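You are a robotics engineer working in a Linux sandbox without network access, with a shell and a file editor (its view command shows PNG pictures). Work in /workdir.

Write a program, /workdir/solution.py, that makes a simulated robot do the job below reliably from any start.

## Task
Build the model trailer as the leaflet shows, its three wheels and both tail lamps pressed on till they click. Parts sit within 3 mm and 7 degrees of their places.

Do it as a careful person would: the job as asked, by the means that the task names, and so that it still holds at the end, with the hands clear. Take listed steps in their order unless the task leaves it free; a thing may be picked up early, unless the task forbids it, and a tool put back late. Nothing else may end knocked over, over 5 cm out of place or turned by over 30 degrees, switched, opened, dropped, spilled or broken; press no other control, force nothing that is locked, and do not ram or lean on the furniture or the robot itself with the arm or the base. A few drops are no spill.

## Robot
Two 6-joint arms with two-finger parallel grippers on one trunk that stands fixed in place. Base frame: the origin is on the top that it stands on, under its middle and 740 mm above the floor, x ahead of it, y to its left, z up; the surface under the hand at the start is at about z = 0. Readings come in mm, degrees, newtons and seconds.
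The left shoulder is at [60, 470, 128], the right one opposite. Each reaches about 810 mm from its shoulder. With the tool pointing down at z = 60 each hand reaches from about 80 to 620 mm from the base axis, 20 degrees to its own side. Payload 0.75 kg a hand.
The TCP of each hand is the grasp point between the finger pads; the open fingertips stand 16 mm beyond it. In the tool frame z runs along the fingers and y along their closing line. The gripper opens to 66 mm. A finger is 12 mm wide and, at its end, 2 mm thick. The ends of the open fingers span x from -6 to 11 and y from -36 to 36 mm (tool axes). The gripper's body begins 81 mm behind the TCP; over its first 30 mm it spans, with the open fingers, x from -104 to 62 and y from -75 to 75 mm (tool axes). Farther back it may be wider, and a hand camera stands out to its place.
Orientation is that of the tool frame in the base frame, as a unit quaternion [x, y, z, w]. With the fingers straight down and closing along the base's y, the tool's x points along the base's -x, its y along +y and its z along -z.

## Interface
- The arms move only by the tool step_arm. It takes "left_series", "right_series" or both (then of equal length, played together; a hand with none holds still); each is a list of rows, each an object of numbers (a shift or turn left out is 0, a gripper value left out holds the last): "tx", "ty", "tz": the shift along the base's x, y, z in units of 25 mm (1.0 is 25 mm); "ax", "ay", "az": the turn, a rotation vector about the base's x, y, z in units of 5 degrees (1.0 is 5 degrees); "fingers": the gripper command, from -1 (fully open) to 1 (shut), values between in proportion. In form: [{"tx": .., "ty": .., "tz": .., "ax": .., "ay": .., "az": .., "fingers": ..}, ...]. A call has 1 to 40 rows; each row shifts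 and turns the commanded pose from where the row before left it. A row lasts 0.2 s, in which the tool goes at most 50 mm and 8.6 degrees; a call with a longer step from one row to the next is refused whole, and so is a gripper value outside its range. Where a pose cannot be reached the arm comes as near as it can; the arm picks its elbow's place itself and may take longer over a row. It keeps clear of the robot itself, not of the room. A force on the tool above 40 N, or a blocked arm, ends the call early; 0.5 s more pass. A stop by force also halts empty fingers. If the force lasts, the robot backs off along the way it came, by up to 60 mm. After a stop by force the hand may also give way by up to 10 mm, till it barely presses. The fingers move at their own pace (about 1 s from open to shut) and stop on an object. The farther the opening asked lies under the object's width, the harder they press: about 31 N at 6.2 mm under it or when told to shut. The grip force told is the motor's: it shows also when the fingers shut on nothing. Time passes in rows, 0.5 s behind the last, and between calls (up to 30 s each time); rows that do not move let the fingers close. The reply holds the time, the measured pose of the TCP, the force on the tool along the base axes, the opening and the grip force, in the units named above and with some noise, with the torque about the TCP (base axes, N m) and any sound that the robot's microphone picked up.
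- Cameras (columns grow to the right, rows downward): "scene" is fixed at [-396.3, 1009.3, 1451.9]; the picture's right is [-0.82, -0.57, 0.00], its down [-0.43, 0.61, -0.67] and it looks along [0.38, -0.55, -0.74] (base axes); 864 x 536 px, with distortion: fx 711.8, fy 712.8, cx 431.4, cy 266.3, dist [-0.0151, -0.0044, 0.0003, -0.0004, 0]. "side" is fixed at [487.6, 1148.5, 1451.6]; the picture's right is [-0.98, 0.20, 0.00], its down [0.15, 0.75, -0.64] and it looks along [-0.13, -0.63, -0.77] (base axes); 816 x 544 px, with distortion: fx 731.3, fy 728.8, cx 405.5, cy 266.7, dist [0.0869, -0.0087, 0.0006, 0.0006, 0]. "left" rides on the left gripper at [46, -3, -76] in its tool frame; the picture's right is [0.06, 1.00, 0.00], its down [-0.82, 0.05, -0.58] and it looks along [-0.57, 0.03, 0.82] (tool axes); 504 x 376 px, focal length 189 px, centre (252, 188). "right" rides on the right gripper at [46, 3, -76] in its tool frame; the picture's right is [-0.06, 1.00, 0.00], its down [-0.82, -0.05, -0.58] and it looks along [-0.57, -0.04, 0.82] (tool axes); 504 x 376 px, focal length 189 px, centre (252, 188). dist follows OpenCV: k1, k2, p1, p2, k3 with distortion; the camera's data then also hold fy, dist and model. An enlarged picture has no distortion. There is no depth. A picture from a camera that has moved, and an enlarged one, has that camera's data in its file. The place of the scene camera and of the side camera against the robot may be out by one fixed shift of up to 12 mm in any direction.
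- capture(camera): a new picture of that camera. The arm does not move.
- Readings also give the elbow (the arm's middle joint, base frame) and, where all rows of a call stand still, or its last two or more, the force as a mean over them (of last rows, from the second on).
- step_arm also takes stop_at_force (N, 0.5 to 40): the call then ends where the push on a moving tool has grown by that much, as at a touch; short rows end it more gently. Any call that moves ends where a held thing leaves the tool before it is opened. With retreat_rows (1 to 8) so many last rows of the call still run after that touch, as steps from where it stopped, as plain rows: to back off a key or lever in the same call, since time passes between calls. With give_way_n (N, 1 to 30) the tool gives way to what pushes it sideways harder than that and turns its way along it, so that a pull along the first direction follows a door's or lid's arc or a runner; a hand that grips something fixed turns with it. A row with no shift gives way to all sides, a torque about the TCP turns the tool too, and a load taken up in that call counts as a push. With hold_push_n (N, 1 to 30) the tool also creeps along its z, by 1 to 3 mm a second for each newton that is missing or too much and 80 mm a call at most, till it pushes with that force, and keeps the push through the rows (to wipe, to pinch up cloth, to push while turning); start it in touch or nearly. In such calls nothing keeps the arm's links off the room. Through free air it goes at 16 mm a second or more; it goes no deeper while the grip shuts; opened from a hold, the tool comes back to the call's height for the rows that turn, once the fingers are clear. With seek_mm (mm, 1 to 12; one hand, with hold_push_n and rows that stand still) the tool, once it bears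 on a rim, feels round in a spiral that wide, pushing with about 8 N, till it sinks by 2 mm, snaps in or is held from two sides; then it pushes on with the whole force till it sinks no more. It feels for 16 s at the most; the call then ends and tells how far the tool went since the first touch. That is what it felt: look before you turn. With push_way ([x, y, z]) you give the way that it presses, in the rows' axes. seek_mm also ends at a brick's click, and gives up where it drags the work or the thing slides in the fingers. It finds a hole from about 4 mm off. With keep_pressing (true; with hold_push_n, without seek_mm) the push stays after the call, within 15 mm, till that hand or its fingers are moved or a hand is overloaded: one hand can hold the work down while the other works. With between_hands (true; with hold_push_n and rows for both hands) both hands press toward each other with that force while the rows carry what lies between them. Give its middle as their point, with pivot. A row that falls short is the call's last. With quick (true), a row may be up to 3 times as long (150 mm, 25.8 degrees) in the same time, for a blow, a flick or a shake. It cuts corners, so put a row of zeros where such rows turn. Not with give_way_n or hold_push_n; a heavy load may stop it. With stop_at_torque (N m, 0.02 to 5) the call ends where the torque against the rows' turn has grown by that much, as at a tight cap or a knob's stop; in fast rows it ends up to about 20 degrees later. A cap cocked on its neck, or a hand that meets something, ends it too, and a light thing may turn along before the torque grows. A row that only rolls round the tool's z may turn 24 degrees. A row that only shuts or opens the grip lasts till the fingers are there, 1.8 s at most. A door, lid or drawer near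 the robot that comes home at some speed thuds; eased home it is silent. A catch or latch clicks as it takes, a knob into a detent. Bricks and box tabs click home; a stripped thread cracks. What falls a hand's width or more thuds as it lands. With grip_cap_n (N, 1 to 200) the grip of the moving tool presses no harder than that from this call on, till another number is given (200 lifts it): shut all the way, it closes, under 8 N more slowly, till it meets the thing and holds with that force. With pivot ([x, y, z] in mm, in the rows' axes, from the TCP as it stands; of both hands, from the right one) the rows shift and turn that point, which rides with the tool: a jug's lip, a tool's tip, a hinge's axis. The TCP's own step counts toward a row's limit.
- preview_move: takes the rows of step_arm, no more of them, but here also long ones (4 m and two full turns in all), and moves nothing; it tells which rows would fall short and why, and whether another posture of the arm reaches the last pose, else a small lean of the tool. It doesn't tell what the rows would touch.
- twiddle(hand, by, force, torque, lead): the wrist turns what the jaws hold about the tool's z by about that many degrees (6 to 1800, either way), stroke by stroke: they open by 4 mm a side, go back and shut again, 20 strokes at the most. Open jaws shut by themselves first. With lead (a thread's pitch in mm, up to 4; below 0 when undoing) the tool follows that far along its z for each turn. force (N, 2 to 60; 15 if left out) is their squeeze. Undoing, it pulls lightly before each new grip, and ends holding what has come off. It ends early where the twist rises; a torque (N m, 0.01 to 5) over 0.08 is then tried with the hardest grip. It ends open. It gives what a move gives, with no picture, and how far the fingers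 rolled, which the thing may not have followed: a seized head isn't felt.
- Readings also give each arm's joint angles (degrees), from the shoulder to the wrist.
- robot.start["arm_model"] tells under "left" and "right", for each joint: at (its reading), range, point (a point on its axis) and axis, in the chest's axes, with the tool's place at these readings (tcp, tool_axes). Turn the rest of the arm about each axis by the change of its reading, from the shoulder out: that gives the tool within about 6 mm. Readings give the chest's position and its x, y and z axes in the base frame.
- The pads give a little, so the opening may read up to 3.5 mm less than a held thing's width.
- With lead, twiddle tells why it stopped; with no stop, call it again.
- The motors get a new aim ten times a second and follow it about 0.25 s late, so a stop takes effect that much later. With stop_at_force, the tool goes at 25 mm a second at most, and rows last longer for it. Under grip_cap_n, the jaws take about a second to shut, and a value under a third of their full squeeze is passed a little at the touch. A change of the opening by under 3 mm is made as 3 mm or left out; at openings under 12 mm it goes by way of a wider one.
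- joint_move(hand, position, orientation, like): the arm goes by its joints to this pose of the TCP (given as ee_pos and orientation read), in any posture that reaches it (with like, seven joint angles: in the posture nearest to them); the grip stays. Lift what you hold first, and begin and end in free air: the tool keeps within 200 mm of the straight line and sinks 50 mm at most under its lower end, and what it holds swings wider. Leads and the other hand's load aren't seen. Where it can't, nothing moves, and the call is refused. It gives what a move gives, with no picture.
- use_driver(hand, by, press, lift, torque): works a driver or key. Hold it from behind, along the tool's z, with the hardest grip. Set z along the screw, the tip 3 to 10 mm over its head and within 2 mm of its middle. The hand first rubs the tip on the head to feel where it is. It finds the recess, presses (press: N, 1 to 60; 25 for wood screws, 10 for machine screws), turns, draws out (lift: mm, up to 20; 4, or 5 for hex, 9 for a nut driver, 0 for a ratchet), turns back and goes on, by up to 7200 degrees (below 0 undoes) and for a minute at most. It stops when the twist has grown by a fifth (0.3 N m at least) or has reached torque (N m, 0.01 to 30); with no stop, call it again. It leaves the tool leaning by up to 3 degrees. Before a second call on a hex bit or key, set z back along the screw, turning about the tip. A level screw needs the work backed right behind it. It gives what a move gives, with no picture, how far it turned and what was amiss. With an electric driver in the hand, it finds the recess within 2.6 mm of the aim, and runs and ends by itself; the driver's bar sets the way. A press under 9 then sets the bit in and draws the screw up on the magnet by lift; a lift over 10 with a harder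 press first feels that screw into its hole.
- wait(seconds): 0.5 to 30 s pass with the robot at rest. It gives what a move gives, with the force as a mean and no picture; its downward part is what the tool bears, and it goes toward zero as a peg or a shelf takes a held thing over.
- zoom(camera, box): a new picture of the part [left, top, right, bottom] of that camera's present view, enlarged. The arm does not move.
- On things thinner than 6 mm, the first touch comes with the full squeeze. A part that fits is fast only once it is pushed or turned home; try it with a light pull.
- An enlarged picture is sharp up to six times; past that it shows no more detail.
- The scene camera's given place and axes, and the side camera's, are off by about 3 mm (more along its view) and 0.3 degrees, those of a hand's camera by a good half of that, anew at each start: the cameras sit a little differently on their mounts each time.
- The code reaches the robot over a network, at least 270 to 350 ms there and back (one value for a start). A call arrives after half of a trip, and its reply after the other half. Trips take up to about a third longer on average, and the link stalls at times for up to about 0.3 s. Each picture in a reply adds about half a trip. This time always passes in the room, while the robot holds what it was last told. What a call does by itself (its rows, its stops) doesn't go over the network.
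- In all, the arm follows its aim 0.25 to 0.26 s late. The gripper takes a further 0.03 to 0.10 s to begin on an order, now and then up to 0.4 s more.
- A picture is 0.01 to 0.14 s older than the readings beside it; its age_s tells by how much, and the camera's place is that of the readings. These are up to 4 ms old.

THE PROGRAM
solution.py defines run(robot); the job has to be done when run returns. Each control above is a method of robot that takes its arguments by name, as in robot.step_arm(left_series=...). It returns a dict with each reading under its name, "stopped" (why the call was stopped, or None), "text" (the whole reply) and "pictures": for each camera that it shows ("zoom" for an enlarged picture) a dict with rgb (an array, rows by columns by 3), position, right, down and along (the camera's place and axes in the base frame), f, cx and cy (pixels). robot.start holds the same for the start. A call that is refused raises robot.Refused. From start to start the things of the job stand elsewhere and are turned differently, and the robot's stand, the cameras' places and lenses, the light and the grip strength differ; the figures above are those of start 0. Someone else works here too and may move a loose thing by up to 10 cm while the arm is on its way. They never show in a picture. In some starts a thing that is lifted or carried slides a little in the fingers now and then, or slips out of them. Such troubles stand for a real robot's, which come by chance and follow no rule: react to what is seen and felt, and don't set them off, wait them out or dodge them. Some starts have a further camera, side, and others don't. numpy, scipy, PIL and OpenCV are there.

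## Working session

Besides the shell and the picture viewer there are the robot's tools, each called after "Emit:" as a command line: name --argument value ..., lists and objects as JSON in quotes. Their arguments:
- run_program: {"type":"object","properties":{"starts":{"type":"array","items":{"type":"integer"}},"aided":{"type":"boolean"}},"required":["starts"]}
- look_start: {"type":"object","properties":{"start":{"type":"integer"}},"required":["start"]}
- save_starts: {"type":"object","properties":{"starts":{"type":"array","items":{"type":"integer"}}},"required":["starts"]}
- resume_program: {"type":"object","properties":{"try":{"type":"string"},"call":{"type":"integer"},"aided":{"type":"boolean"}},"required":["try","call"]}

Start 0 reads:
time: 0.0
left_ee_pos: [396.5, 470.4, 300.2]
left_orientation: [0.003, 1.0, 0.001, -0.01]
left_contact_force: [-0.1, 0.9, -0.8]
left_wrist_torque: [0.0, -0.02, -0.03]
left_finger_gap: 66.0
left_gripper_force: 0.1
left_joint angles: [0.0, -2.1, 0.0, 78.6, -0.1, 104.6, -0.4]
left_elbow: [109.1, 469.9, 430.0]
right_ee_pos: [287.7, -304.5, 305.2]
right_orientation: [-0.002, 1.0, -0.005, -0.007]
right_contact_force: [0.3, 0.3, 0.0]
right_wrist_torque: [-0.03, 0.02, 0.03]
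right_finger_gap: 66.0
right_gripper_force: 0.0
right_joint angles: [36.0, -12.5, 0.0, 88.8, 0.0, 104.8, 35.8]
right_elbow: [55.1, -474.0, 434.0]
chest position: [-0.2, 0.2, 127.9]
chest axes: [[1.0, 0.0004, 0.0], [-0.0004, 1.0, 0.0], [0.0, 0.0, 1.0]]
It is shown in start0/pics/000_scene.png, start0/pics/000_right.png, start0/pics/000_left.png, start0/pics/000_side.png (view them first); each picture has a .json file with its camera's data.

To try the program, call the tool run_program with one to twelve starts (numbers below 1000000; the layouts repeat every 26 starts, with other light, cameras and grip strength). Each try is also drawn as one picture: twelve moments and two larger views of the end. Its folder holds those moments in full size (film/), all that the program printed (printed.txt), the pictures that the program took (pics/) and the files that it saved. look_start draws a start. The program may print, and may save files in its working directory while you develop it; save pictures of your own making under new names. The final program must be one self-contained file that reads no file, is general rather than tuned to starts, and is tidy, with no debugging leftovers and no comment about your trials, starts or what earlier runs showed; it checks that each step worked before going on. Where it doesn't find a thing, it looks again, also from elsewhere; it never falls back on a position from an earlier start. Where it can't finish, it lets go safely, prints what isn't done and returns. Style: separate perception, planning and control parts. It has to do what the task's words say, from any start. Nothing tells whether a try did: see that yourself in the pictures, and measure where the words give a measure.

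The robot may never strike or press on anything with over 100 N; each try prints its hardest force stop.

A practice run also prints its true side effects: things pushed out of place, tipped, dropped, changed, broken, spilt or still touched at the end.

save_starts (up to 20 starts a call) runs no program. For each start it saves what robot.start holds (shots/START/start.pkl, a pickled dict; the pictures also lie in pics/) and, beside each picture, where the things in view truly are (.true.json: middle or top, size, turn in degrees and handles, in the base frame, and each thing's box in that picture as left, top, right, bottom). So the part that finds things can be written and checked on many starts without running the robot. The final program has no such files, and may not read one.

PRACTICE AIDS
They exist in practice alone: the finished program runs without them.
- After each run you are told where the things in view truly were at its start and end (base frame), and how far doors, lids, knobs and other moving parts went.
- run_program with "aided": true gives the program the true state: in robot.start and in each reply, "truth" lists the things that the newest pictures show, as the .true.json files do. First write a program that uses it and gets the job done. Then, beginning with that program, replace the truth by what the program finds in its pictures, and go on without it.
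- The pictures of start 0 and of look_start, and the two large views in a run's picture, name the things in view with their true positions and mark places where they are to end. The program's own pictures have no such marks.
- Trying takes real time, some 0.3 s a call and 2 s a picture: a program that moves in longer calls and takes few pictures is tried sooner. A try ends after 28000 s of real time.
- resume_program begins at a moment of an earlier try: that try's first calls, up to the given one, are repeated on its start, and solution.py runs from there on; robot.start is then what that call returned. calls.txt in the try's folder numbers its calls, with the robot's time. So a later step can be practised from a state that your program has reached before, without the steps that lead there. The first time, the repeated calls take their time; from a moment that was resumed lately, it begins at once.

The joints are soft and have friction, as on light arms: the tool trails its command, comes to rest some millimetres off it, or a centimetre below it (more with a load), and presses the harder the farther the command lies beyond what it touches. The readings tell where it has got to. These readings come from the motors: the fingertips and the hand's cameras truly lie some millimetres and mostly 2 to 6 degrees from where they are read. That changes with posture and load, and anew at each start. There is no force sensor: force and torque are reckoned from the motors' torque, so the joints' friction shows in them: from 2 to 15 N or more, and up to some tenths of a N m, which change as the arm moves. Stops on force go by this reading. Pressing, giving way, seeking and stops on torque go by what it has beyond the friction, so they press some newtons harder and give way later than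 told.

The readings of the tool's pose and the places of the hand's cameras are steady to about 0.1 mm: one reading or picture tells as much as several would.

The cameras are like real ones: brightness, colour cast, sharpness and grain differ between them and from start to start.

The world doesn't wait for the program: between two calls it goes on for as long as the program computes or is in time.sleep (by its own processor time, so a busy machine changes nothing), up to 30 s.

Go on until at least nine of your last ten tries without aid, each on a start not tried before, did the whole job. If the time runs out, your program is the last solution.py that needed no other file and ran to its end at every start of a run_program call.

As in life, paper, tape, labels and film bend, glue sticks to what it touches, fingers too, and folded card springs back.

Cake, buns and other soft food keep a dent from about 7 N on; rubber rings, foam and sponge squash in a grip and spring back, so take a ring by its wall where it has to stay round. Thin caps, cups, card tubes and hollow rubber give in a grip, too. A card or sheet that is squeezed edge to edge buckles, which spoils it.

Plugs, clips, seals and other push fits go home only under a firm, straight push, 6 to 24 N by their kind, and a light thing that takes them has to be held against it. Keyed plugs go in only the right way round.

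```bash
cd /workdir && ls -laR . | head -50 && cat start0/pics/*.json; nproc; free -g; python3 -V
```

```text
.:
total 16
drwxr-xr-x  4 agent agent 4096 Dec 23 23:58 .
drwxr-xr-x 22 root  root  4096 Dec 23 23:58 ..
drwxr-xr-x  2 agent agent 4096 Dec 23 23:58 pics
drwxr-xr-x  3 agent agent 4096 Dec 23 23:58 start0

./pics:
total 8
drwxr-xr-x 2 agent agent 4096 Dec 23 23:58 .
drwxr-xr-x 4 agent agent 4096 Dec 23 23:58 ..

./start0:
total 12
drwxr-xr-x 3 agent agent 4096 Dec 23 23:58 .
drwxr-xr-x 4 agent agent 4096 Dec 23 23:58 ..
drwxr-xr-x 2 agent agent 4096 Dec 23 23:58 pics

./start0/pics:
total 1704
drwxr-xr-x 2 agent agent   4096 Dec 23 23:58 .
drwxr-xr-x 3 agent agent   4096 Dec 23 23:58 ..
-rw-r--r-- 1 agent agent    194 Jan  1  1970 000_left.json
-rw-r--r-- 1 agent agent 234646 Jan  1  1970 000_left.png
-rw-r--r-- 1 agent agent    198 Jan  1  1970 000_right.json
-rw-r--r-- 1 agent agent 238581 Jan  1  1970 000_right.png
-rw-r--r-- 1 agent agent    279 Jan  1  1970 000_scene.json
-rw-r--r-- 1 agent agent 566596 Jan  1  1970 000_scene.png
-rw-r--r-- 1 agent agent    274 Jan  1  1970 000_side.json
-rw-r--r-- 1 agent agent 668394 Jan  1  1970 000_side.png
{"position": [353.5, 467.7, 377.3], "right": [-0.0554, 0.9985, 0.0031], "down": [0.828, 0.0442, 0.5591], "along": [0.5581, 0.0335, -0.8291], "f": 188.7, "cx": 252.0, "cy": 188.0, "age_s": 0.027}{"position": [242.5, -300.7, 382.2], "right": [0.0557, 0.9984, -0.0114], "down": [0.8251, -0.0396, 0.5637], "along": [0.5623, -0.0408, -0.8259], "f": 188.7, "cx": 252.0, "cy": 188.0, "age_s": 0.047}{"position": [-396.3, 1009.3, 1451.9], "right": [-0.8191, -0.5737, 0.0], "down": [-0.4256, 0.6076, -0.6706], "along": [0.3847, -0.5493, -0.7418], "f": 711.8, "cx": 431.4, "cy": 266.3, "fy": 712.8, "dist": [-0.0151, -0.0044, 0.0003,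 -0.0004, 0], "model": "radial", "age_s": 0.046}{"position": [487.6, 1148.5, 1451.6], "right": [-0.9804, 0.197, 0.0], "down": [0.1508, 0.7507, -0.6432], "along": [-0.1267, -0.6306, -0.7657], "f": 731.3, "cx": 405.5, "cy": 266.7, "fy": 728.8, "dist": [0.0869, -0.0087, 0.0006, 0.0006, 0], "model": "radial", "age_s": 0.079}2
               total        used        free      shared  buff/cache   available
Mem:               3           0           3           0           0           3
Swap:              0           0           0
Python 3.13.15
```

View /workdir/start0/pics/000_scene.png

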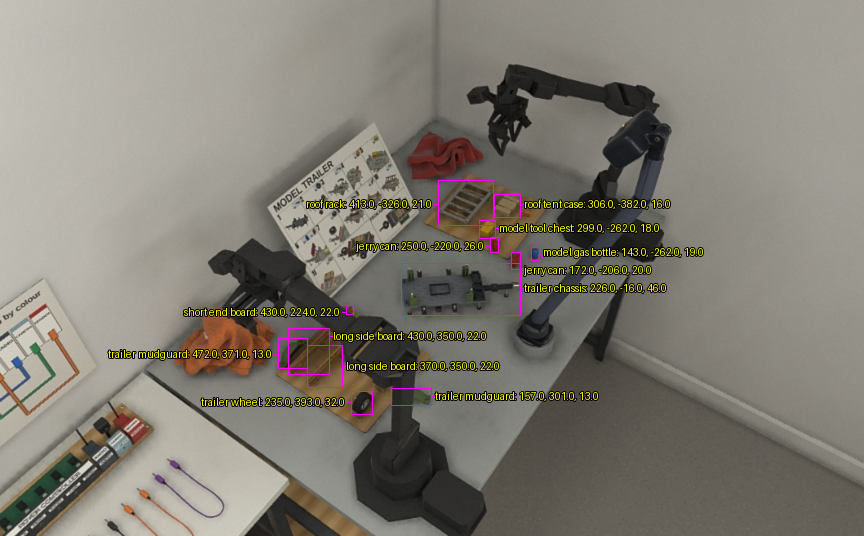

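View /workdir/start0/pics/000_right.png

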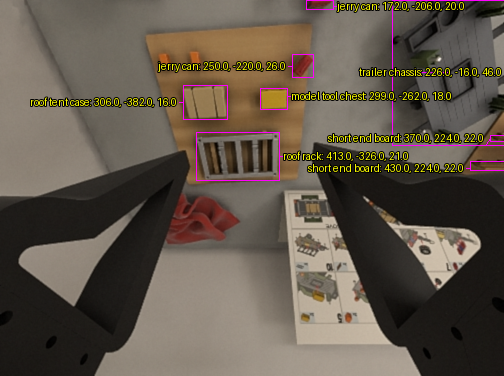

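View /workdir/start0/pics/000_left.png

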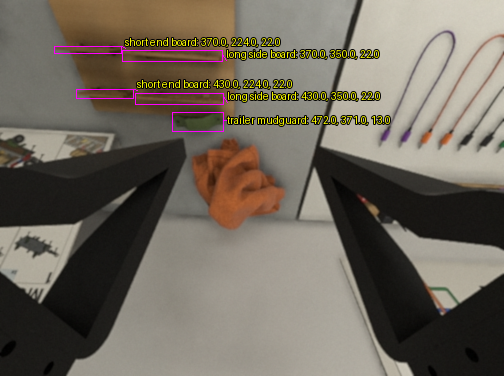

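View /workdir/start0/pics/000_side.png

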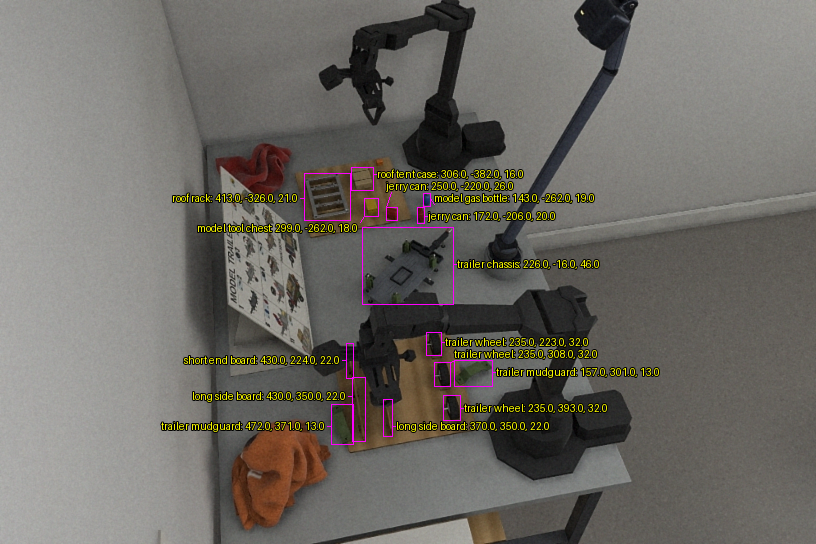

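Emit:
save_starts --starts '[0,1,2,3,4,5,6,7,8,9,10,11,12,13,14,15,16,17,18,19]'

```text
shots/0: start.pkl, pics/000_scene.true.json, pics/000_right.true.json, pics/000_left.true.json, pics/000_side.true.json
shots/1: start.pkl, pics/000_scene.true.json, pics/000_right.true.json, pics/000_left.true.json, pics/000_side.true.json
shots/2: start.pkl, pics/000_scene.true.json, pics/000_right.true.json, pics/000_left.true.json, pics/000_side.true.json
shots/3: start.pkl, pics/000_scene.true.json, pics/000_right.true.json, pics/000_left.true.json, pics/000_side.true.json
shots/4: start.pkl, pics/000_scene.true.json, pics/000_right.true.json, pics/000_left.true.json, pics/000_side.true.json
shots/5: start.pkl, pics/000_scene.true.json, pics/000_right.true.json, pics/000_left.true.json, pics/000_side.true.json
shots/6: start.pkl, pics/000_scene.true.json, pics/000_right.true.json, pics/000_left.true.json, pics/000_side.true.json
shots/7: start.pkl, pics/000_scene.true.json, pics/000_right.true.json, pics/000_left.true.json, pics/000_side.true.json
shots/8: start.pkl, pics/000_scene.true.json, pics/000_right.true.json, pics/000_left.true.json, pics/000_side.true.json
shots/9: start.pkl, pics/000_scene.true.json, pics/000_right.true.json, pics/000_left.true.json, pics/000_side.true.json
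shots/10: start.pkl, pics/000_scene.true.json, pics/000_right.true.json, pics/000_left.true.json, pics/000_side.true.json
shots/11: start.pkl, pics/000_scene.true.json, pics/000_right.true.json, pics/000_left.true.json, pics/000_side.true.json
shots/12: start.pkl, pics/000_scene.true.json, pics/000_right.true.json, pics/000_left.true.json, pics/000_side.true.json
shots/13: start.pkl, pics/000_scene.true.json, pics/000_right.true.json, pics/000_left.true.json, pics/000_side.true.json
shots/14: start.pkl, pics/000_scene.true.json, pics/000_right.true.json, pics/000_left.true.json, pics/000_side.true.json
shots/15: start.pkl, pics/000_scene.true.json, pics/000_right.true.json, pics/000_left.true.json, pics/000_side.true.json
shots/16: start.pkl, pics/000_scene.true.json, pics/000_right.true.json, pics/000_left.true.json, pics/000_side.true.json
shots/17: start.pkl, pics/000_scene.true.json, pics/000_right.true.json, pics/000_left.true.json, pics/000_side.true.json
shots/18: start.pkl, pics/000_scene.true.json, pics/000_right.true.json, pics/000_left.true.json, pics/000_side.true.json
shots/19: start.pkl, pics/000_scene.true.json, pics/000_right.true.json, pics/000_left.true.json, pics/000_side.true.json
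```

```bash
cd /workdir && cat > solution.py <<'E'
import numpy as np, pickle
from PIL import Image
def run(robot):
    s=robot.start
    print({k:(v if k not in('pictures',) else list(v)) for k,v in s.items()})
    print([a for a in dir(robot) if not a.startswith('_')])
    for n,b in [('all',[255,115,435,300]),('a',[265,150,355,240]),('b',[320,120,410,210]),('c',[290,205,380,295]),('d',[340,170,430,260]),('ch',[390,230,530,330]),('r',[420,160,560,280]),('l',[270,300,440,430])]:
        r=robot.zoom(camera='scene',box=b)
        p=r['pictures']['zoom']
        print(n,{k:v for k,v in p.items() if k!='rgb'},p['rgb'].shape, r['text'])
        Image.fromarray(p['rgb']).save(f'z_{n}.png')
    for n,b in [('sall',[190,160,340,360]),('sch',[355,215,465,310]),('sr',[295,150,445,240]),('sl',[320,320,500,460])]:
        r=robot.zoom(camera='side',box=b)
        p=r['pictures']['zoom']
        Image.fromarray(p['rgb']).save(f'z_{n}.png')
E
```

```text
(no output)
```

Emit:
run_program --starts '[0]' --aided true

```text
start 0: the program ran to its end; ended at 9 s after 12 calls; force stops 0; side effects: none; picture: runs/002_start0/film.png
truly, at the start (base frame, mm): trailer chassis middle [226.0, -16.0, 46.0], turned 41.0 degrees; trailer mudguard middle [472.0, 371.0, 13.0], turned 97.0 degrees; long side board middle [370.0, 350.0, 22.0], turned -90.0 degrees; short end board middle [370.0, 224.0, 22.0], turned -90.0 degrees; jerry can middle [250.0, -220.0, 26.0], turned -125.0 degrees; trailer mudguard middle [157.0, 301.0, 13.0], turned 22.0 degrees; long side board middle [430.0, 350.0, 22.0], turned -90.0 degrees; short end board middle [430.0, 224.0, 22.0], turned -90.0 degrees; jerry can middle [172.0, -206.0, 20.0], turned -178.0 degrees; model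 gas bottle middle [143.0, -262.0, 19.0], turned 160.0 degrees; model tool chest middle [299.0, -262.0, 18.0], turned -87.0 degrees; roof rack middle [413.0, -326.0, 21.0], turned -87.0 degrees; roof tent case middle [306.0, -382.0, 16.0], turned -87.0 degrees; trailer wheel middle [235.0, 393.0, 32.0], turned -90.0 degrees; trailer wheel middle [235.0, 308.0, 32.0], turned -90.0 degrees; trailer wheel middle [235.0, 223.0, 32.0], turned -90.0 degrees
truly, at the end (base frame, mm): trailer chassis middle [226.0, -16.0, 46.0], turned 41.0 degrees; trailer mudguard middle [472.0, 371.0, 13.0], turned 97.0 degrees; long side board middle [370.0, 350.0, 22.0], turned -90.0 degrees; short end board middle [370.0, 224.0, 22.0], turned -90.0 degrees; jerry can middle [250.0, -220.0, 26.0], turned -125.0 degrees; trailer mudguard middle [157.0, 301.0, 13.0], turned 22.0 degrees; long side board middle [430.0, 350.0, 22.0], turned -90.0 degrees; short end board middle [430.0, 224.0, 22.0], turned -90.0 degrees; jerry can middle [172.0, -206.0, 20.0], turned -178.0 degrees; model gas bottle middle [143.0, -262.0, 19.0], turned 160.0 degrees; model tool chest middle [299.0, -262.0, 18.0], turned -87.0 degrees; roof rack middle [413.0, -326.0, 21.0], turned -87.0 degrees; roof tent case middle [306.0, -382.0, 16.0], turned -87.0 degrees; trailer wheel middle [235.0, 393.0, 32.0], turned -90.0 degrees; trailer wheel middle [235.0, 308.0, 32.0], turned -90.0 degrees; trailer wheel middle [235.0, 223.0, 32.0], turned -90.0 degrees
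l_axes': [[-0.9999, -0.0023, 0.0136], [-0.0025, 0.9999, -0.0107], [-0.0136, -0.0107, -0.9999]]}}}
['Refused', 'start']
all {'position': array([-396.3, 1009.3, 1451.9]), 'right': array([-0.8191, -0.5737,  0.    ]), 'down': array([-0.4256,  0.6076, -0.6706]), 'along': array([ 0.3847, -0.5493, -0.7418]), 'f': 2068.0, 'cx': 683.3, 'cy': 439.7, 'age_s': 0.067} (538, 864, 3) 2.91 times; it has an f, cx and cy of its own
a {'position': array([-396.3, 1009.3, 1451.9]), 'right': array([-0.8191, -0.5737,  0.    ]), 'down': array([-0.4256,  0.6076, -0.6706]), 'along': array([ 0.3847, -0.5493, -0.7418]), 'f': 4248.6, 'cx': 1157.1, 'cy': 694.1, 'age_s': 0.079} (538, 864, 3) 5.97 times; it has an f, cx and cy of its own
b {'position': array([-396.3, 1009.3, 1451.9]), 'right': array([-0.8191, -0.5737,  0.    ]), 'down': array([-0.4256,  0.6076, -0.6706]), 'along': array([ 0.3847, -0.5493, -0.7418]), 'f': 4248.6, 'cx': 828.5, 'cy': 873.1, 'age_s': 0.042} (538, 864, 3) 5.97 times; it has an f, cx and cy of its own
c {'position': array([-396.3, 1009.3, 1451.9]), 'right': array([-0.8191, -0.5737,  0.    ]), 'down': array([-0.4256,  0.6076, -0.6706]), 'along': array([ 0.3847, -0.5493, -0.7418]), 'f': 4252.5, 'cx': 1008.1, 'cy': 366.1, 'age_s': 0.081} (538, 864, 3) 5.97 times; it has an f, cx and cy of its own
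d {'position': array([-396.3, 1009.3, 1451.9]), 'right': array([-0.8191, -0.5737,  0.    ]), 'down': array([-0.4256,  0.6076, -0.6706]), 'along': array([ 0.3847, -0.5493, -0.7418]), 'f': 4256.3, 'cx': 709.5, 'cy': 575.1, 'age_s': 0.09} (538, 864, 3) 5.98 times; it has an f, cx and cy of its own
ch {'position': array([-396.3, 1009.3, 1451.9]), 'right': array([-0.8191, -0.5737,  0.    ]), 'down': array([-0.4256,  0.6076, -0.6706]), 'along': array([ 0.3847, -0.5493, -0.7418]), 'f': 3828.2, 'cx': 278.1, 'cy': 195.1, 'age_s': 0.043} (538, 864, 3) 5.38 times; it has an f, cx and cy of its own
r {'position': array([-396.3, 1009.3, 1451.9]), 'right': array([-0.8191, -0.5737,  0.    ]), 'down': array([-0.4256,  0.6076, -0.6706]), 'along': array([ 0.3847, -0.5493, -0.7418]), 'f': 3191.5, 'cx': 168.8, 'cy': 476.3, 'age_s': 0.066} (538, 864, 3) 4.48 times; it has an f, cx and cy of its own
l {'position': array([-396.3, 1009.3, 1451.9]), 'right': array([-0.8191, -0.5737,  0.    ]), 'down': array([-0.4256,  0.6076, -0.6706]), 'along': array([ 0.3847, -0.5493, -0.7418]), 'f': 2944.6, 'cx': 748.4, 'cy': -139.4, 'age_s': 0.069} (538, 864, 3) 4.14 times; it has an f, cx and cy of its own
```

```bash
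cd /workdir && ls -R runs | head -60; cat runs/002_start0/printed.txt | head -c 12000; cat runs/002_start0/calls.txt; cat shots/0/pics/000_scene.true.json
```

```text
runs:
002_start0

runs/002_start0:
calls.txt
film
film.png
pics
printed.txt
solution.py
z_a.png
z_all.png
z_b.png
z_c.png
z_ch.png
z_d.png
z_l.png
z_r.png
z_sall.png
z_sch.png
z_sl.png
z_sr.png

runs/002_start0/film:
00_0s.png
01_0s.png
02_0s.png
03_6s.png
04_6s.png
05_6s.png
06_6s.png
07_6s.png
08_6s.png
09_9s.png
10_9s.png
11_9s.png

runs/002_start0/pics:
000_left.json
000_left.png
000_right.json
000_right.png
000_scene.json
000_scene.png
000_side.json
000_side.png
001_zoom.json
001_zoom.png
002_zoom.json
002_zoom.png
003_zoom.json
003_zoom.png
004_zoom.json
004_zoom.png
005_zoom.json
005_zoom.png
006_zoom.json
006_zoom.png
007_zoom.json
007_zoom.png
{'stopped': None, 'text': 'time: 0.0\nleft_ee_pos: [396.5, 470.4, 300.2]\nleft_orientation: [0.003, 1.0, 0.001, -0.01]\nleft_contact_force: [-0.1, 0.9, -0.8]\nleft_wrist_torque: [0.0, -0.02, -0.03]\nleft_finger_gap: 66.0\nleft_gripper_force: 0.1\nleft_joint angles: [0.0, -2.1, 0.0, 78.6, -0.1, 104.6, -0.4]\nleft_elbow: [109.1, 469.9, 430.0]\nright_ee_pos: [287.7, -304.5, 305.2]\nright_orientation: [-0.002, 1.0, -0.005, -0.007]\nright_contact_force: [0.3, 0.3, 0.0]\nright_wrist_torque: [-0.03, 0.02, 0.03]\nright_finger_gap: 66.0\nright_gripper_force: 0.0\nright_joint angles: [36.0, -12.5, 0.0, 88.8, 0.0, 104.8, 35.8]\nright_elbow: [55.1, -474.0, 434.0]\nchest position: [-0.2, 0.2, 127.9]\nchest axes: [[1.0, 0.0004, 0.0], [-0.0004, 1.0, 0.0], [0.0, 0.0, 1.0]]', 'time': 0.0, 'left_ee_pos': [396.5, 470.4, 300.2], 'left_orientation': [0.003, 1.0, 0.001, -0.01], 'left_contact_force': [-0.1, 0.9, -0.8], 'left_wrist_torque': [0.0, -0.02, -0.03], 'left_finger_gap': 66.0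, 'left_gripper_force': 0.1, 'left_joint angles': [0.0, -2.1, 0.0, 78.6, -0.1, 104.6, -0.4], 'left_elbow': [109.1, 469.9, 430.0], 'right_ee_pos': [287.7, -304.5, 305.2], 'right_orientation': [-0.002, 1.0, -0.005, -0.007], 'right_contact_force': [0.3, 0.3, 0.0], 'right_wrist_torque': [-0.03, 0.02, 0.03], 'right_finger_gap': 66.0, 'right_gripper_force': 0.0, 'right_joint angles': [36.0, -12.5, 0.0, 88.8, 0.0, 104.8, 35.8], 'right_elbow': [55.1, -474.0, 434.0], 'chest position': [-0.2, 0.2, 127.9], 'chest axes': [[1.0, 0.0004, 0.0], [-0.0004, 1.0, 0.0], [0.0, 0.0, 1.0]], 'truth': [{'name': 'trailer chassis', 'centre': [226.0, -16.0, 46.0], 'size': [306.0, 148.0, 91.0], 'yaw': 41.0, 'tilt': 0, 'foot_top_z': [0.0, 91.0]}, {'name': 'trailer mudguard', 'centre': [472.0, 371.0, 13.0], 'size': [92.0, 24.0, 18.0], 'yaw': 97.0, 'tilt': 15, 'foot_top_z': [0.0, 27.0]}, {'name': 'long side board', 'centre': [370.0, 350.0, 22.0], 'size': [139.0, 4.0, 32.0], 'yaw': -90.0, 'tilt': 0, 'foot_top_z': [6.0, 38.0]}, {'name': 'short end board', 'centre': [370.0, 224.0, 22.0], 'size': [75.0, 4.0, 32.0], 'yaw': -90.0, 'tilt': 0, 'foot_top_z': [6.0, 38.0]}, {'name': 'jerry can', 'centre': [250.0, -220.0, 26.0], 'size': [14.0, 29.0, 39.0], 'yaw': -125.0, 'tilt': 0, 'foot_top_z': [6.0, 45.0]}, {'name': 'trailer mudguard', 'centre': [157.0, 301.0, 13.0], 'size': [92.0, 24.0, 18.0], 'yaw': 22.0, 'tilt': 4, 'foot_top_z': [0.0, 25.0]}, {'name': 'long side board', 'centre': [430.0, 350.0, 22.0], 'size': [139.0, 4.0, 32.0], 'yaw': -90.0, 'tilt': 0, 'foot_top_z': [6.0, 38.0]}, {'name': 'short end board', 'centre': [430.0, 224.0, 22.0], 'size': [75.0, 4.0, 32.0], 'yaw': -90.0, 'tilt': 0, 'foot_top_z': [6.0, 38.0]}, {'name': 'jerry can', 'centre': [172.0, -206.0, 20.0], 'size': [14.0, 29.0, 39.0], 'yaw': -178.0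, 'tilt': 0, 'foot_top_z': [0.0, 39.0]}, {'name': 'model gas bottle', 'centre': [143.0, -262.0, 19.0], 'size': [20.0, 20.0, 38.0], 'yaw': 160.0, 'tilt': 0, 'foot_top_z': [0.0, 38.0]}, {'name': 'model tool chest', 'centre': [299.0, -262.0, 18.0], 'size': [44.0, 28.0, 24.0], 'yaw': -87.0, 'tilt': 0, 'foot_top_z': [6.0, 30.0]}, {'name': 'roof rack', 'centre': [413.0, -326.0, 21.0], 'size': [162.0, 98.0, 13.0], 'yaw': -87.0, 'tilt': 0, 'foot_top_z': [14.0, 27.0]}, {'name': 'roof tent case', 'centre': [306.0, -382.0, 16.0], 'size': [70.0, 50.0, 20.0], 'yaw': -87.0, 'tilt': 0, 'foot_top_z': [6.0, 26.0]}, {'name': 'trailer wheel', 'centre': [235.0, 393.0, 32.0], 'size': [52.0, 52.0, 31.0], 'yaw': -90.0, 'tilt': 90, 'foot_top_z': [4.0, 59.0]}, {'name': 'trailer wheel', 'centre': [235.0, 308.0, 32.0], 'size': [52.0, 52.0, 31.0], 'yaw': -90.0, 'tilt': 90, 'foot_top_z': [4.0, 59.0]}, {'name': 'trailer wheel', 'centre': [235.0, 223.0, 32.0], 'size': [52.0, 52.0, 31.0], 'yaw': -90.0, 'tilt': 90, 'foot_top_z': [4.0, 59.0]}], 'pictures': ['scene', 'right', 'left', 'side'], 'arm_model': {'left': {'at': [0.04, -2.06, 0.0, 78.58, -0.12, 104.58, -0.35], 'range': [[-175.0, 175.0], [-104.0, 70.0], [0.0, 0.0], [2.0, 178.0], [-175.0, 175.0], [-105.0, 126.0], [-175.0, 175.0]], 'point': [[60.0, 470.0, -48.0], [60.0, 470.0, 0.0], [60.0, 470.0, 0.0], [108.7, 470.0, 302.0], [303.2, 469.8, 348.6], [400.4, 469.8, 371.9], [398.4, 470.0, 267.2]], 'axis': [[0.0, 0.0, -1.0], [0.0007, 1.0, 0.0], [0.0, 0.0, 0.0], [0.0007, 1.0, 0.0], [-0.9725, 0.0007, -0.2331], [0.0002, 1.0, 0.002], [0.0192, -0.002, 0.9998]], 'slides': [False, False, False, False, False, False, False], 'tcp': [396.7, 470.2, 172.2], 'tool_axes': [[-0.9998, 0.0056, 0.0184], [0.0056, 1.0, 0.0019], [-0.0184, 0.002, -0.9998]]}, 'right': {'at': [36.03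, -12.5, 0.0, 88.75, -0.01, 104.78, 35.84], 'range': [[-175.0, 175.0], [-104.0, 70.0], [0.0, 0.0], [2.0, 178.0], [-175.0, 175.0], [-105.0, 126.0], [-175.0, 175.0]], 'point': [[60.0, -470.0, -48.0], [60.0, -470.0, 0.0], [60.0, -470.0, 0.0], [54.5, -474.0, 305.8], [211.6, -359.7, 353.4], [290.2, -302.6, 377.1], [288.7, -303.7, 272.4]], 'axis': [[0.0, 0.0, 1.0], [-0.5882, 0.8087, 0.0], [0.0, 0.0, 0.0], [-0.5882, 0.8087, 0.0], [0.7856, 0.5713, 0.2377], [-0.5881, 0.8088, -0.0002], [-0.0144, -0.0107, -0.9998]], 'slides': [False, False, False, False, False, False, False], 'tcp': [287.4, -304.8, 177.4], 'tool_axes': [[-0.9999, -0.0023, 0.0136], [-0.0025, 0.9999, -0.0107], [-0.0136, -0.0107, -0.9999]]}}}
['Refused', 'start']
all {'position': array([-396.3, 1009.3, 1451.9]), 'right': array([-0.8191, -0.5737,  0.    ]), 'down': array([-0.4256,  0.6076, -0.6706]), 'along': array([ 0.3847, -0.5493, -0.7418]), 'f': 2068.0, 'cx': 683.3, 'cy': 439.7, 'age_s': 0.067} (538, 864, 3) 2.91 times; it has an f, cx and cy of its own
a {'position': array([-396.3, 1009.3, 1451.9]), 'right': array([-0.8191, -0.5737,  0.    ]), 'down': array([-0.4256,  0.6076, -0.6706]), 'along': array([ 0.3847, -0.5493, -0.7418]), 'f': 4248.6, 'cx': 1157.1, 'cy': 694.1, 'age_s': 0.079} (538, 864, 3) 5.97 times; it has an f, cx and cy of its own
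b {'position': array([-396.3, 1009.3, 1451.9]), 'right': array([-0.8191, -0.5737,  0.    ]), 'down': array([-0.4256,  0.6076, -0.6706]), 'along': array([ 0.3847, -0.5493, -0.7418]), 'f': 4248.6, 'cx': 828.5, 'cy': 873.1, 'age_s': 0.042} (538, 864, 3) 5.97 times; it has an f, cx and cy of its own
c {'position': array([-396.3, 1009.3, 1451.9]), 'right': array([-0.8191, -0.5737,  0.    ]), 'down': array([-0.4256,  0.6076, -0.6706]), 'along': array([ 0.3847, -0.5493, -0.7418]), 'f': 4252.5, 'cx': 1008.1, 'cy': 366.1, 'age_s': 0.081} (538, 864, 3) 5.97 times; it has an f, cx and cy of its own
d {'position': array([-396.3, 1009.3, 1451.9]), 'right': array([-0.8191, -0.5737,  0.    ]), 'down': array([-0.4256,  0.6076, -0.6706]), 'along': array([ 0.3847, -0.5493, -0.7418]), 'f': 4256.3, 'cx': 709.5, 'cy': 575.1, 'age_s': 0.09} (538, 864, 3) 5.98 times; it has an f, cx and cy of its own
ch {'position': array([-396.3, 1009.3, 1451.9]), 'right': array([-0.8191, -0.5737,  0.    ]), 'down': array([-0.4256,  0.6076, -0.6706]), 'along': array([ 0.3847, -0.5493, -0.7418]), 'f': 3828.2, 'cx': 278.1, 'cy': 195.1, 'age_s': 0.043} (538, 864, 3) 5.38 times; it has an f, cx and cy of its own
r {'position': array([-396.3, 1009.3, 1451.9]), 'right': array([-0.8191, -0.5737,  0.    ]), 'down': array([-0.4256,  0.6076, -0.6706]), 'along': array([ 0.3847, -0.5493, -0.7418]), 'f': 3191.5, 'cx': 168.8, 'cy': 476.3, 'age_s': 0.066} (538, 864, 3) 4.48 times; it has an f, cx and cy of its own
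l {'position': array([-396.3, 1009.3, 1451.9]), 'right': array([-0.8191, -0.5737,  0.    ]), 'down': array([-0.4256,  0.6076, -0.6706]), 'along': array([ 0.3847, -0.5493, -0.7418]), 'f': 2944.6, 'cx': 748.4, 'cy': -139.4, 'age_s': 0.069} (538, 864, 3) 4.14 times; it has an f, cx and cy of its own
1 0.2 s zoom
2 1.0 s zoom
3 1.8 s zoom
4 2.6 s zoom
5 3.3 s zoom
6 4.0 s zoom
7 4.9 s zoom
8 5.7 s zoom
9 6.5 s zoom
10 7.3 s zoom
11 8.2 s zoom
12 9.0 s zoom
{"time_s": 0.0, "things": [{"name": "trailer chassis", "centre": [226.0, -16.0, 46.0], "size": [306.0, 148.0, 91.0], "yaw": 41.0, "tilt": 0, "foot_top_z": [0.0, 91.0], "box": [401, 263, 520, 315]}, {"name": "trailer mudguard", "centre": [472.0, 371.0, 13.0], "size": [92.0, 24.0, 18.0], "yaw": 97.0, "tilt": 15, "foot_top_z": [0.0, 27.0], "box": [278, 338, 307, 368]}, {"name": "long side board", "centre": [370.0, 350.0, 22.0], "size": [139.0, 4.0, 32.0], "yaw": -90.0, "tilt": 0, "foot_top_z": [6.0, 38.0], "box": [307, 345, 342, 387]}, {"name": "short end board", "centre": [370.0, 224.0, 22.0], "size": [75.0, 4.0, 32.0], "yaw": -90.0, "tilt": 0, "foot_top_z": [6.0, 38.0]}, {"name": "jerry can", "centre": [250.0, -220.0, 26.0], "size": [14.0, 29.0, 39.0], "yaw": -125.0, "tilt": 0, "foot_top_z": [6.0, 45.0], "box": [490, 237, 498, 252]}, {"name": "trailer mudguard", "centre": [157.0, 301.0, 13.0], "size": [92.0, 24.0, 18.0], "yaw": 22.0, "tilt": 4, "foot_top_z": [0.0, 25.0], "box": [391, 388, 431, 405]}, {"name": "long side board", "centre": [430.0, 350.0, 22.0], "size": [139.0, 4.0, 32.0], "yaw": -90.0, "tilt": 0, "foot_top_z": [6.0, 38.0], "box": [288, 328, 329, 374]}, {"name": "short end board", "centre": [430.0, 224.0, 22.0], "size": [75.0, 4.0, 32.0], "yaw": -90.0, "tilt": 0, "foot_top_z": [6.0, 38.0], "box": [346, 305, 353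, 314]}, {"name": "jerry can", "centre": [172.0, -206.0, 20.0], "size": [14.0, 29.0, 39.0], "yaw": -178.0, "tilt": 0, "foot_top_z": [0.0, 39.0], "box": [511, 252, 520, 269]}, {"name": "model gas bottle", "centre": [143.0, -262.0, 19.0], "size": [20.0, 20.0, 38.0], "yaw": 160.0, "tilt": 0, "foot_top_z": [0.0, 38.0], "box": [531, 247, 539, 260]}, {"name": "model tool chest", "centre": [299.0, -262.0, 18.0], "size": [44.0, 28.0, 24.0], "yaw": -87.0, "tilt": 0, "foot_top_z": [6.0, 30.0], "box": [479, 220, 495, 238]}, {"name": "roof rack", "centre": [413.0, -326.0, 21.0], "size": [162.0, 98.0, 13.0], "yaw": -87.0, "tilt": 0, "foot_top_z": [14.0, 27.0], "box": [438, 180, 493, 225]}, {"name": "roof tent case", "centre": [306.0, -382.0, 16.0], "size": [70.0, 50.0, 20.0], "yaw": -87.0, "tilt": 0, "foot_top_z": [6.0, 26.0], "box": [494, 194, 520, 217]}, {"name": "trailer wheel", "centre": [235.0, 393.0, 32.0], "size": [52.0, 52.0, 31.0], "yaw": -90.0, "tilt": 90, "foot_top_z": [4.0, 59.0], "box": [351, 391, 372, 414]}, {"name": "trailer wheel", "centre": [235.0, 308.0, 32.0], "size": [52.0, 52.0, 31.0], "yaw": -90.0, "tilt": 90, "foot_top_z": [4.0, 59.0]}, {"name": "trailer wheel", "centre": [235.0, 223.0, 32.0], "size": [52.0, 52.0, 31.0], "yaw": -90.0, "tilt": 90, "foot_top_z": [4.0, 59.0]}]}
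```

View /workdir/runs/002_start0/z_all.png

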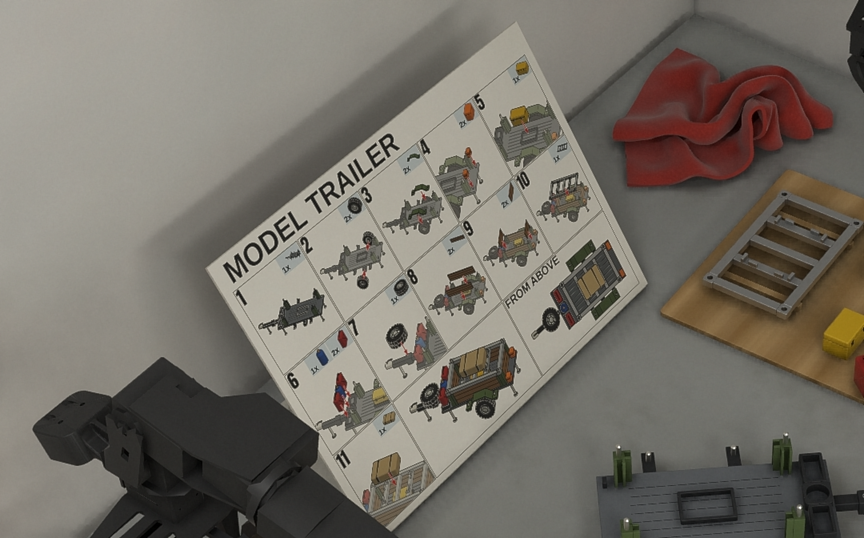

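View /workdir/runs/002_start0/z_ch.png

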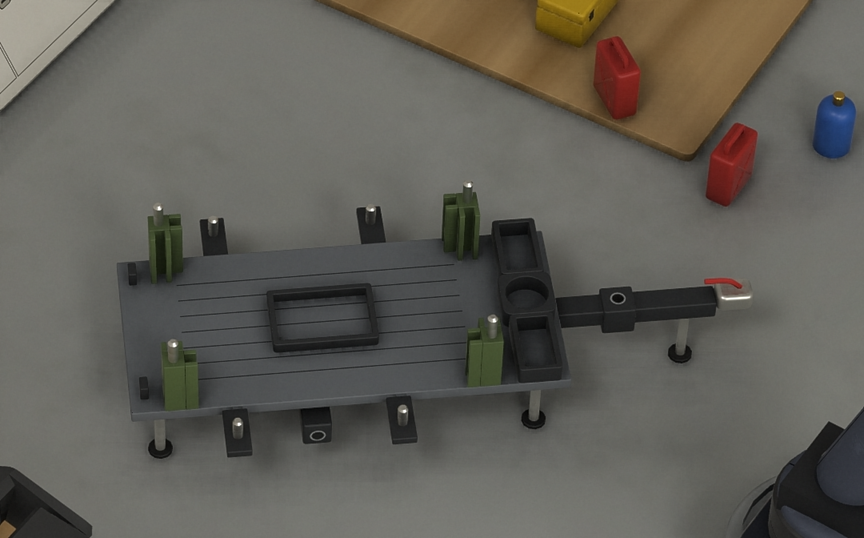

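View /workdir/runs/002_start0/z_sch.png

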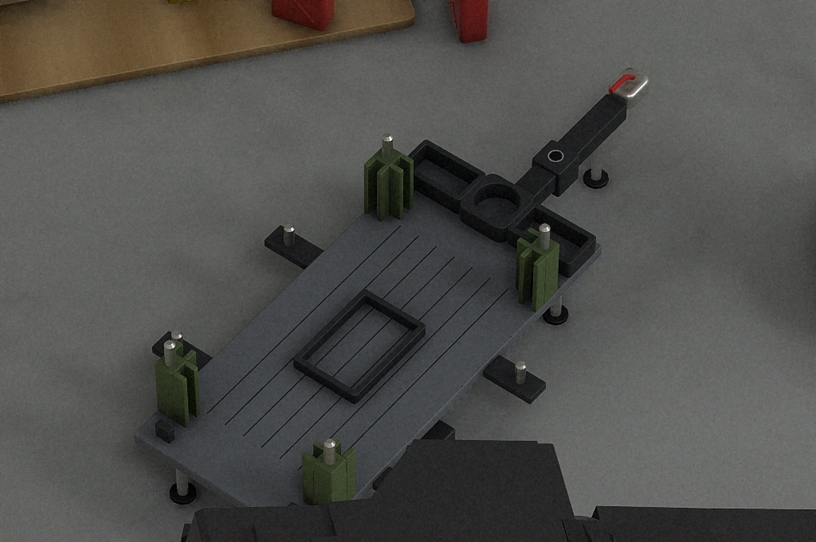

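View /workdir/runs/002_start0/z_r.png

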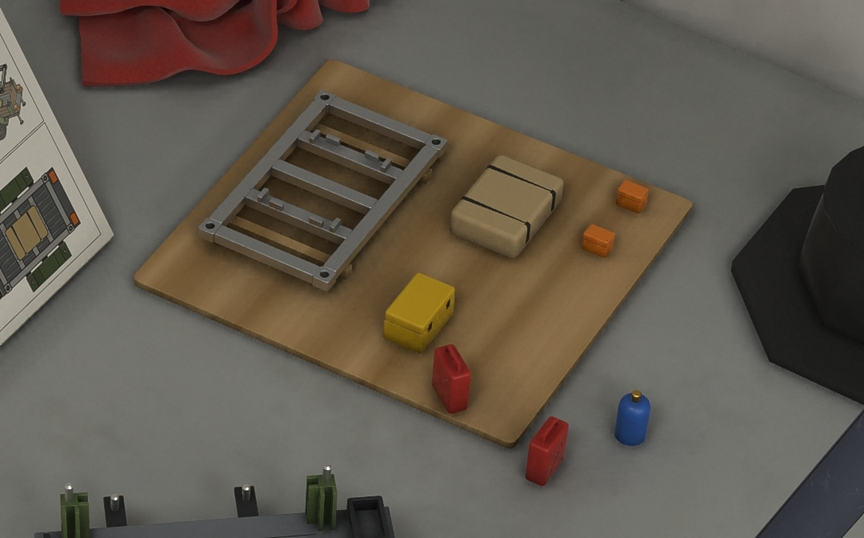

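View /workdir/runs/002_start0/z_sl.png

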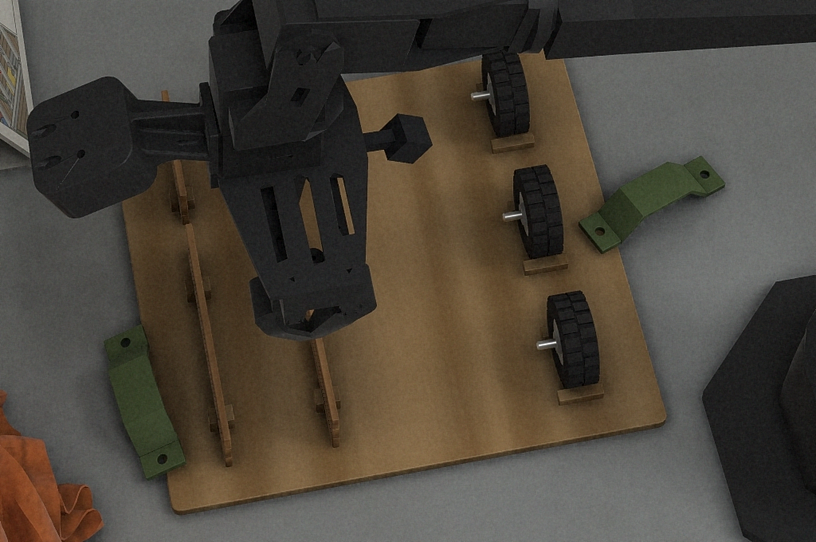

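View /workdir/runs/002_start0/z_a.png

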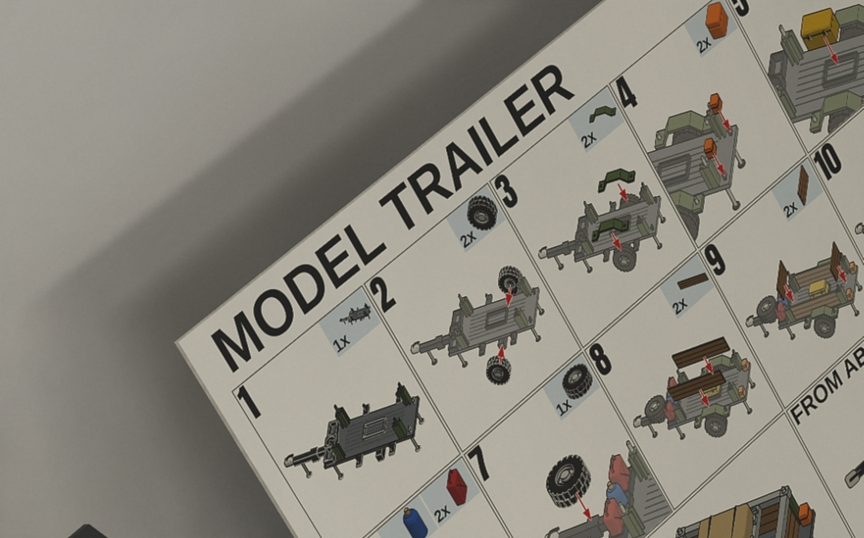

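View /workdir/runs/002_start0/z_b.png

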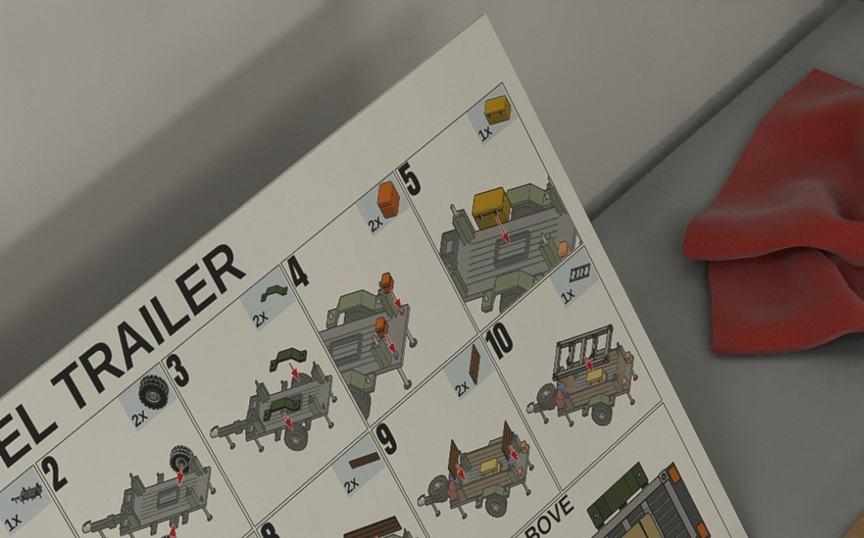

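View /workdir/runs/002_start0/z_c.png

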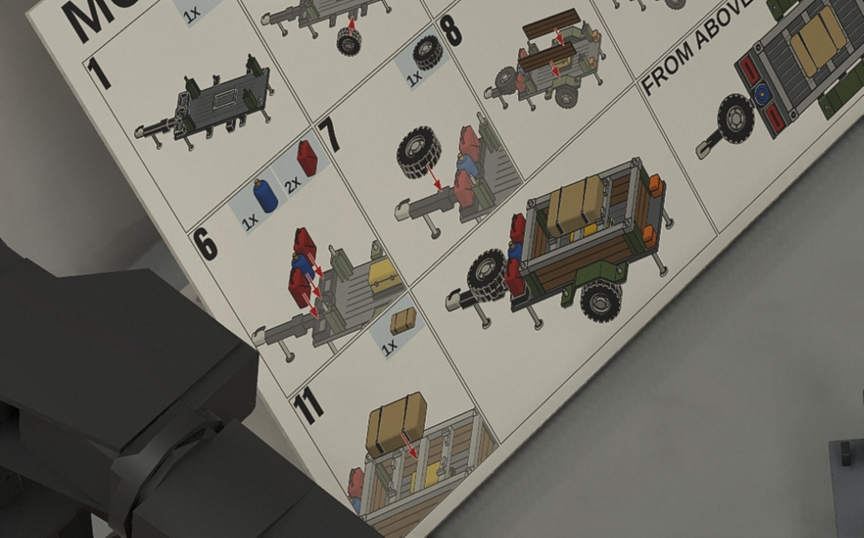

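```bash
cd /workdir && python3 -c "
from PIL import Image
import glob
ims=[Image.open(f'shots/{i}/pics/000_scene.png') for i in range(20)]
print([i.size for i in ims])
for k in range(2):
    W=Image.new('RGB',(640*3,400*4))
    for j,im in enumerate(ims[k*12:k*12+12]):
        W.paste(im.resize((640,400)),((j%3)*640,(j//3)*400))
    W.save(f'/tmp/m{k}.png')
"; ls shots/*/pics | grep -c side.png; pip list 2>/dev/null; which gcc g++ cc clang
```

```text
[(864, 536), (864, 536), (864, 536), (864, 536), (864, 536), (864, 536), (864, 536), (864, 536), (864, 536), (864, 536), (864, 536), (864, 536), (864, 536), (864, 536), (864, 536), (864, 536), (864, 536), (864, 536), (864, 536), (864, 536)]
20which: no gcc in (/usr/local/sbin:/usr/local/bin:/usr/sbin:/usr/bin:/sbin:/bin)
which: no g++ in (/usr/local/sbin:/usr/local/bin:/usr/sbin:/usr/bin:/sbin:/bin)
which: no cc in (/usr/local/sbin:/usr/local/bin:/usr/sbin:/usr/bin:/sbin:/bin)
which: no clang in (/usr/local/sbin:/usr/local/bin:/usr/sbin:/usr/bin:/sbin:/bin)
```

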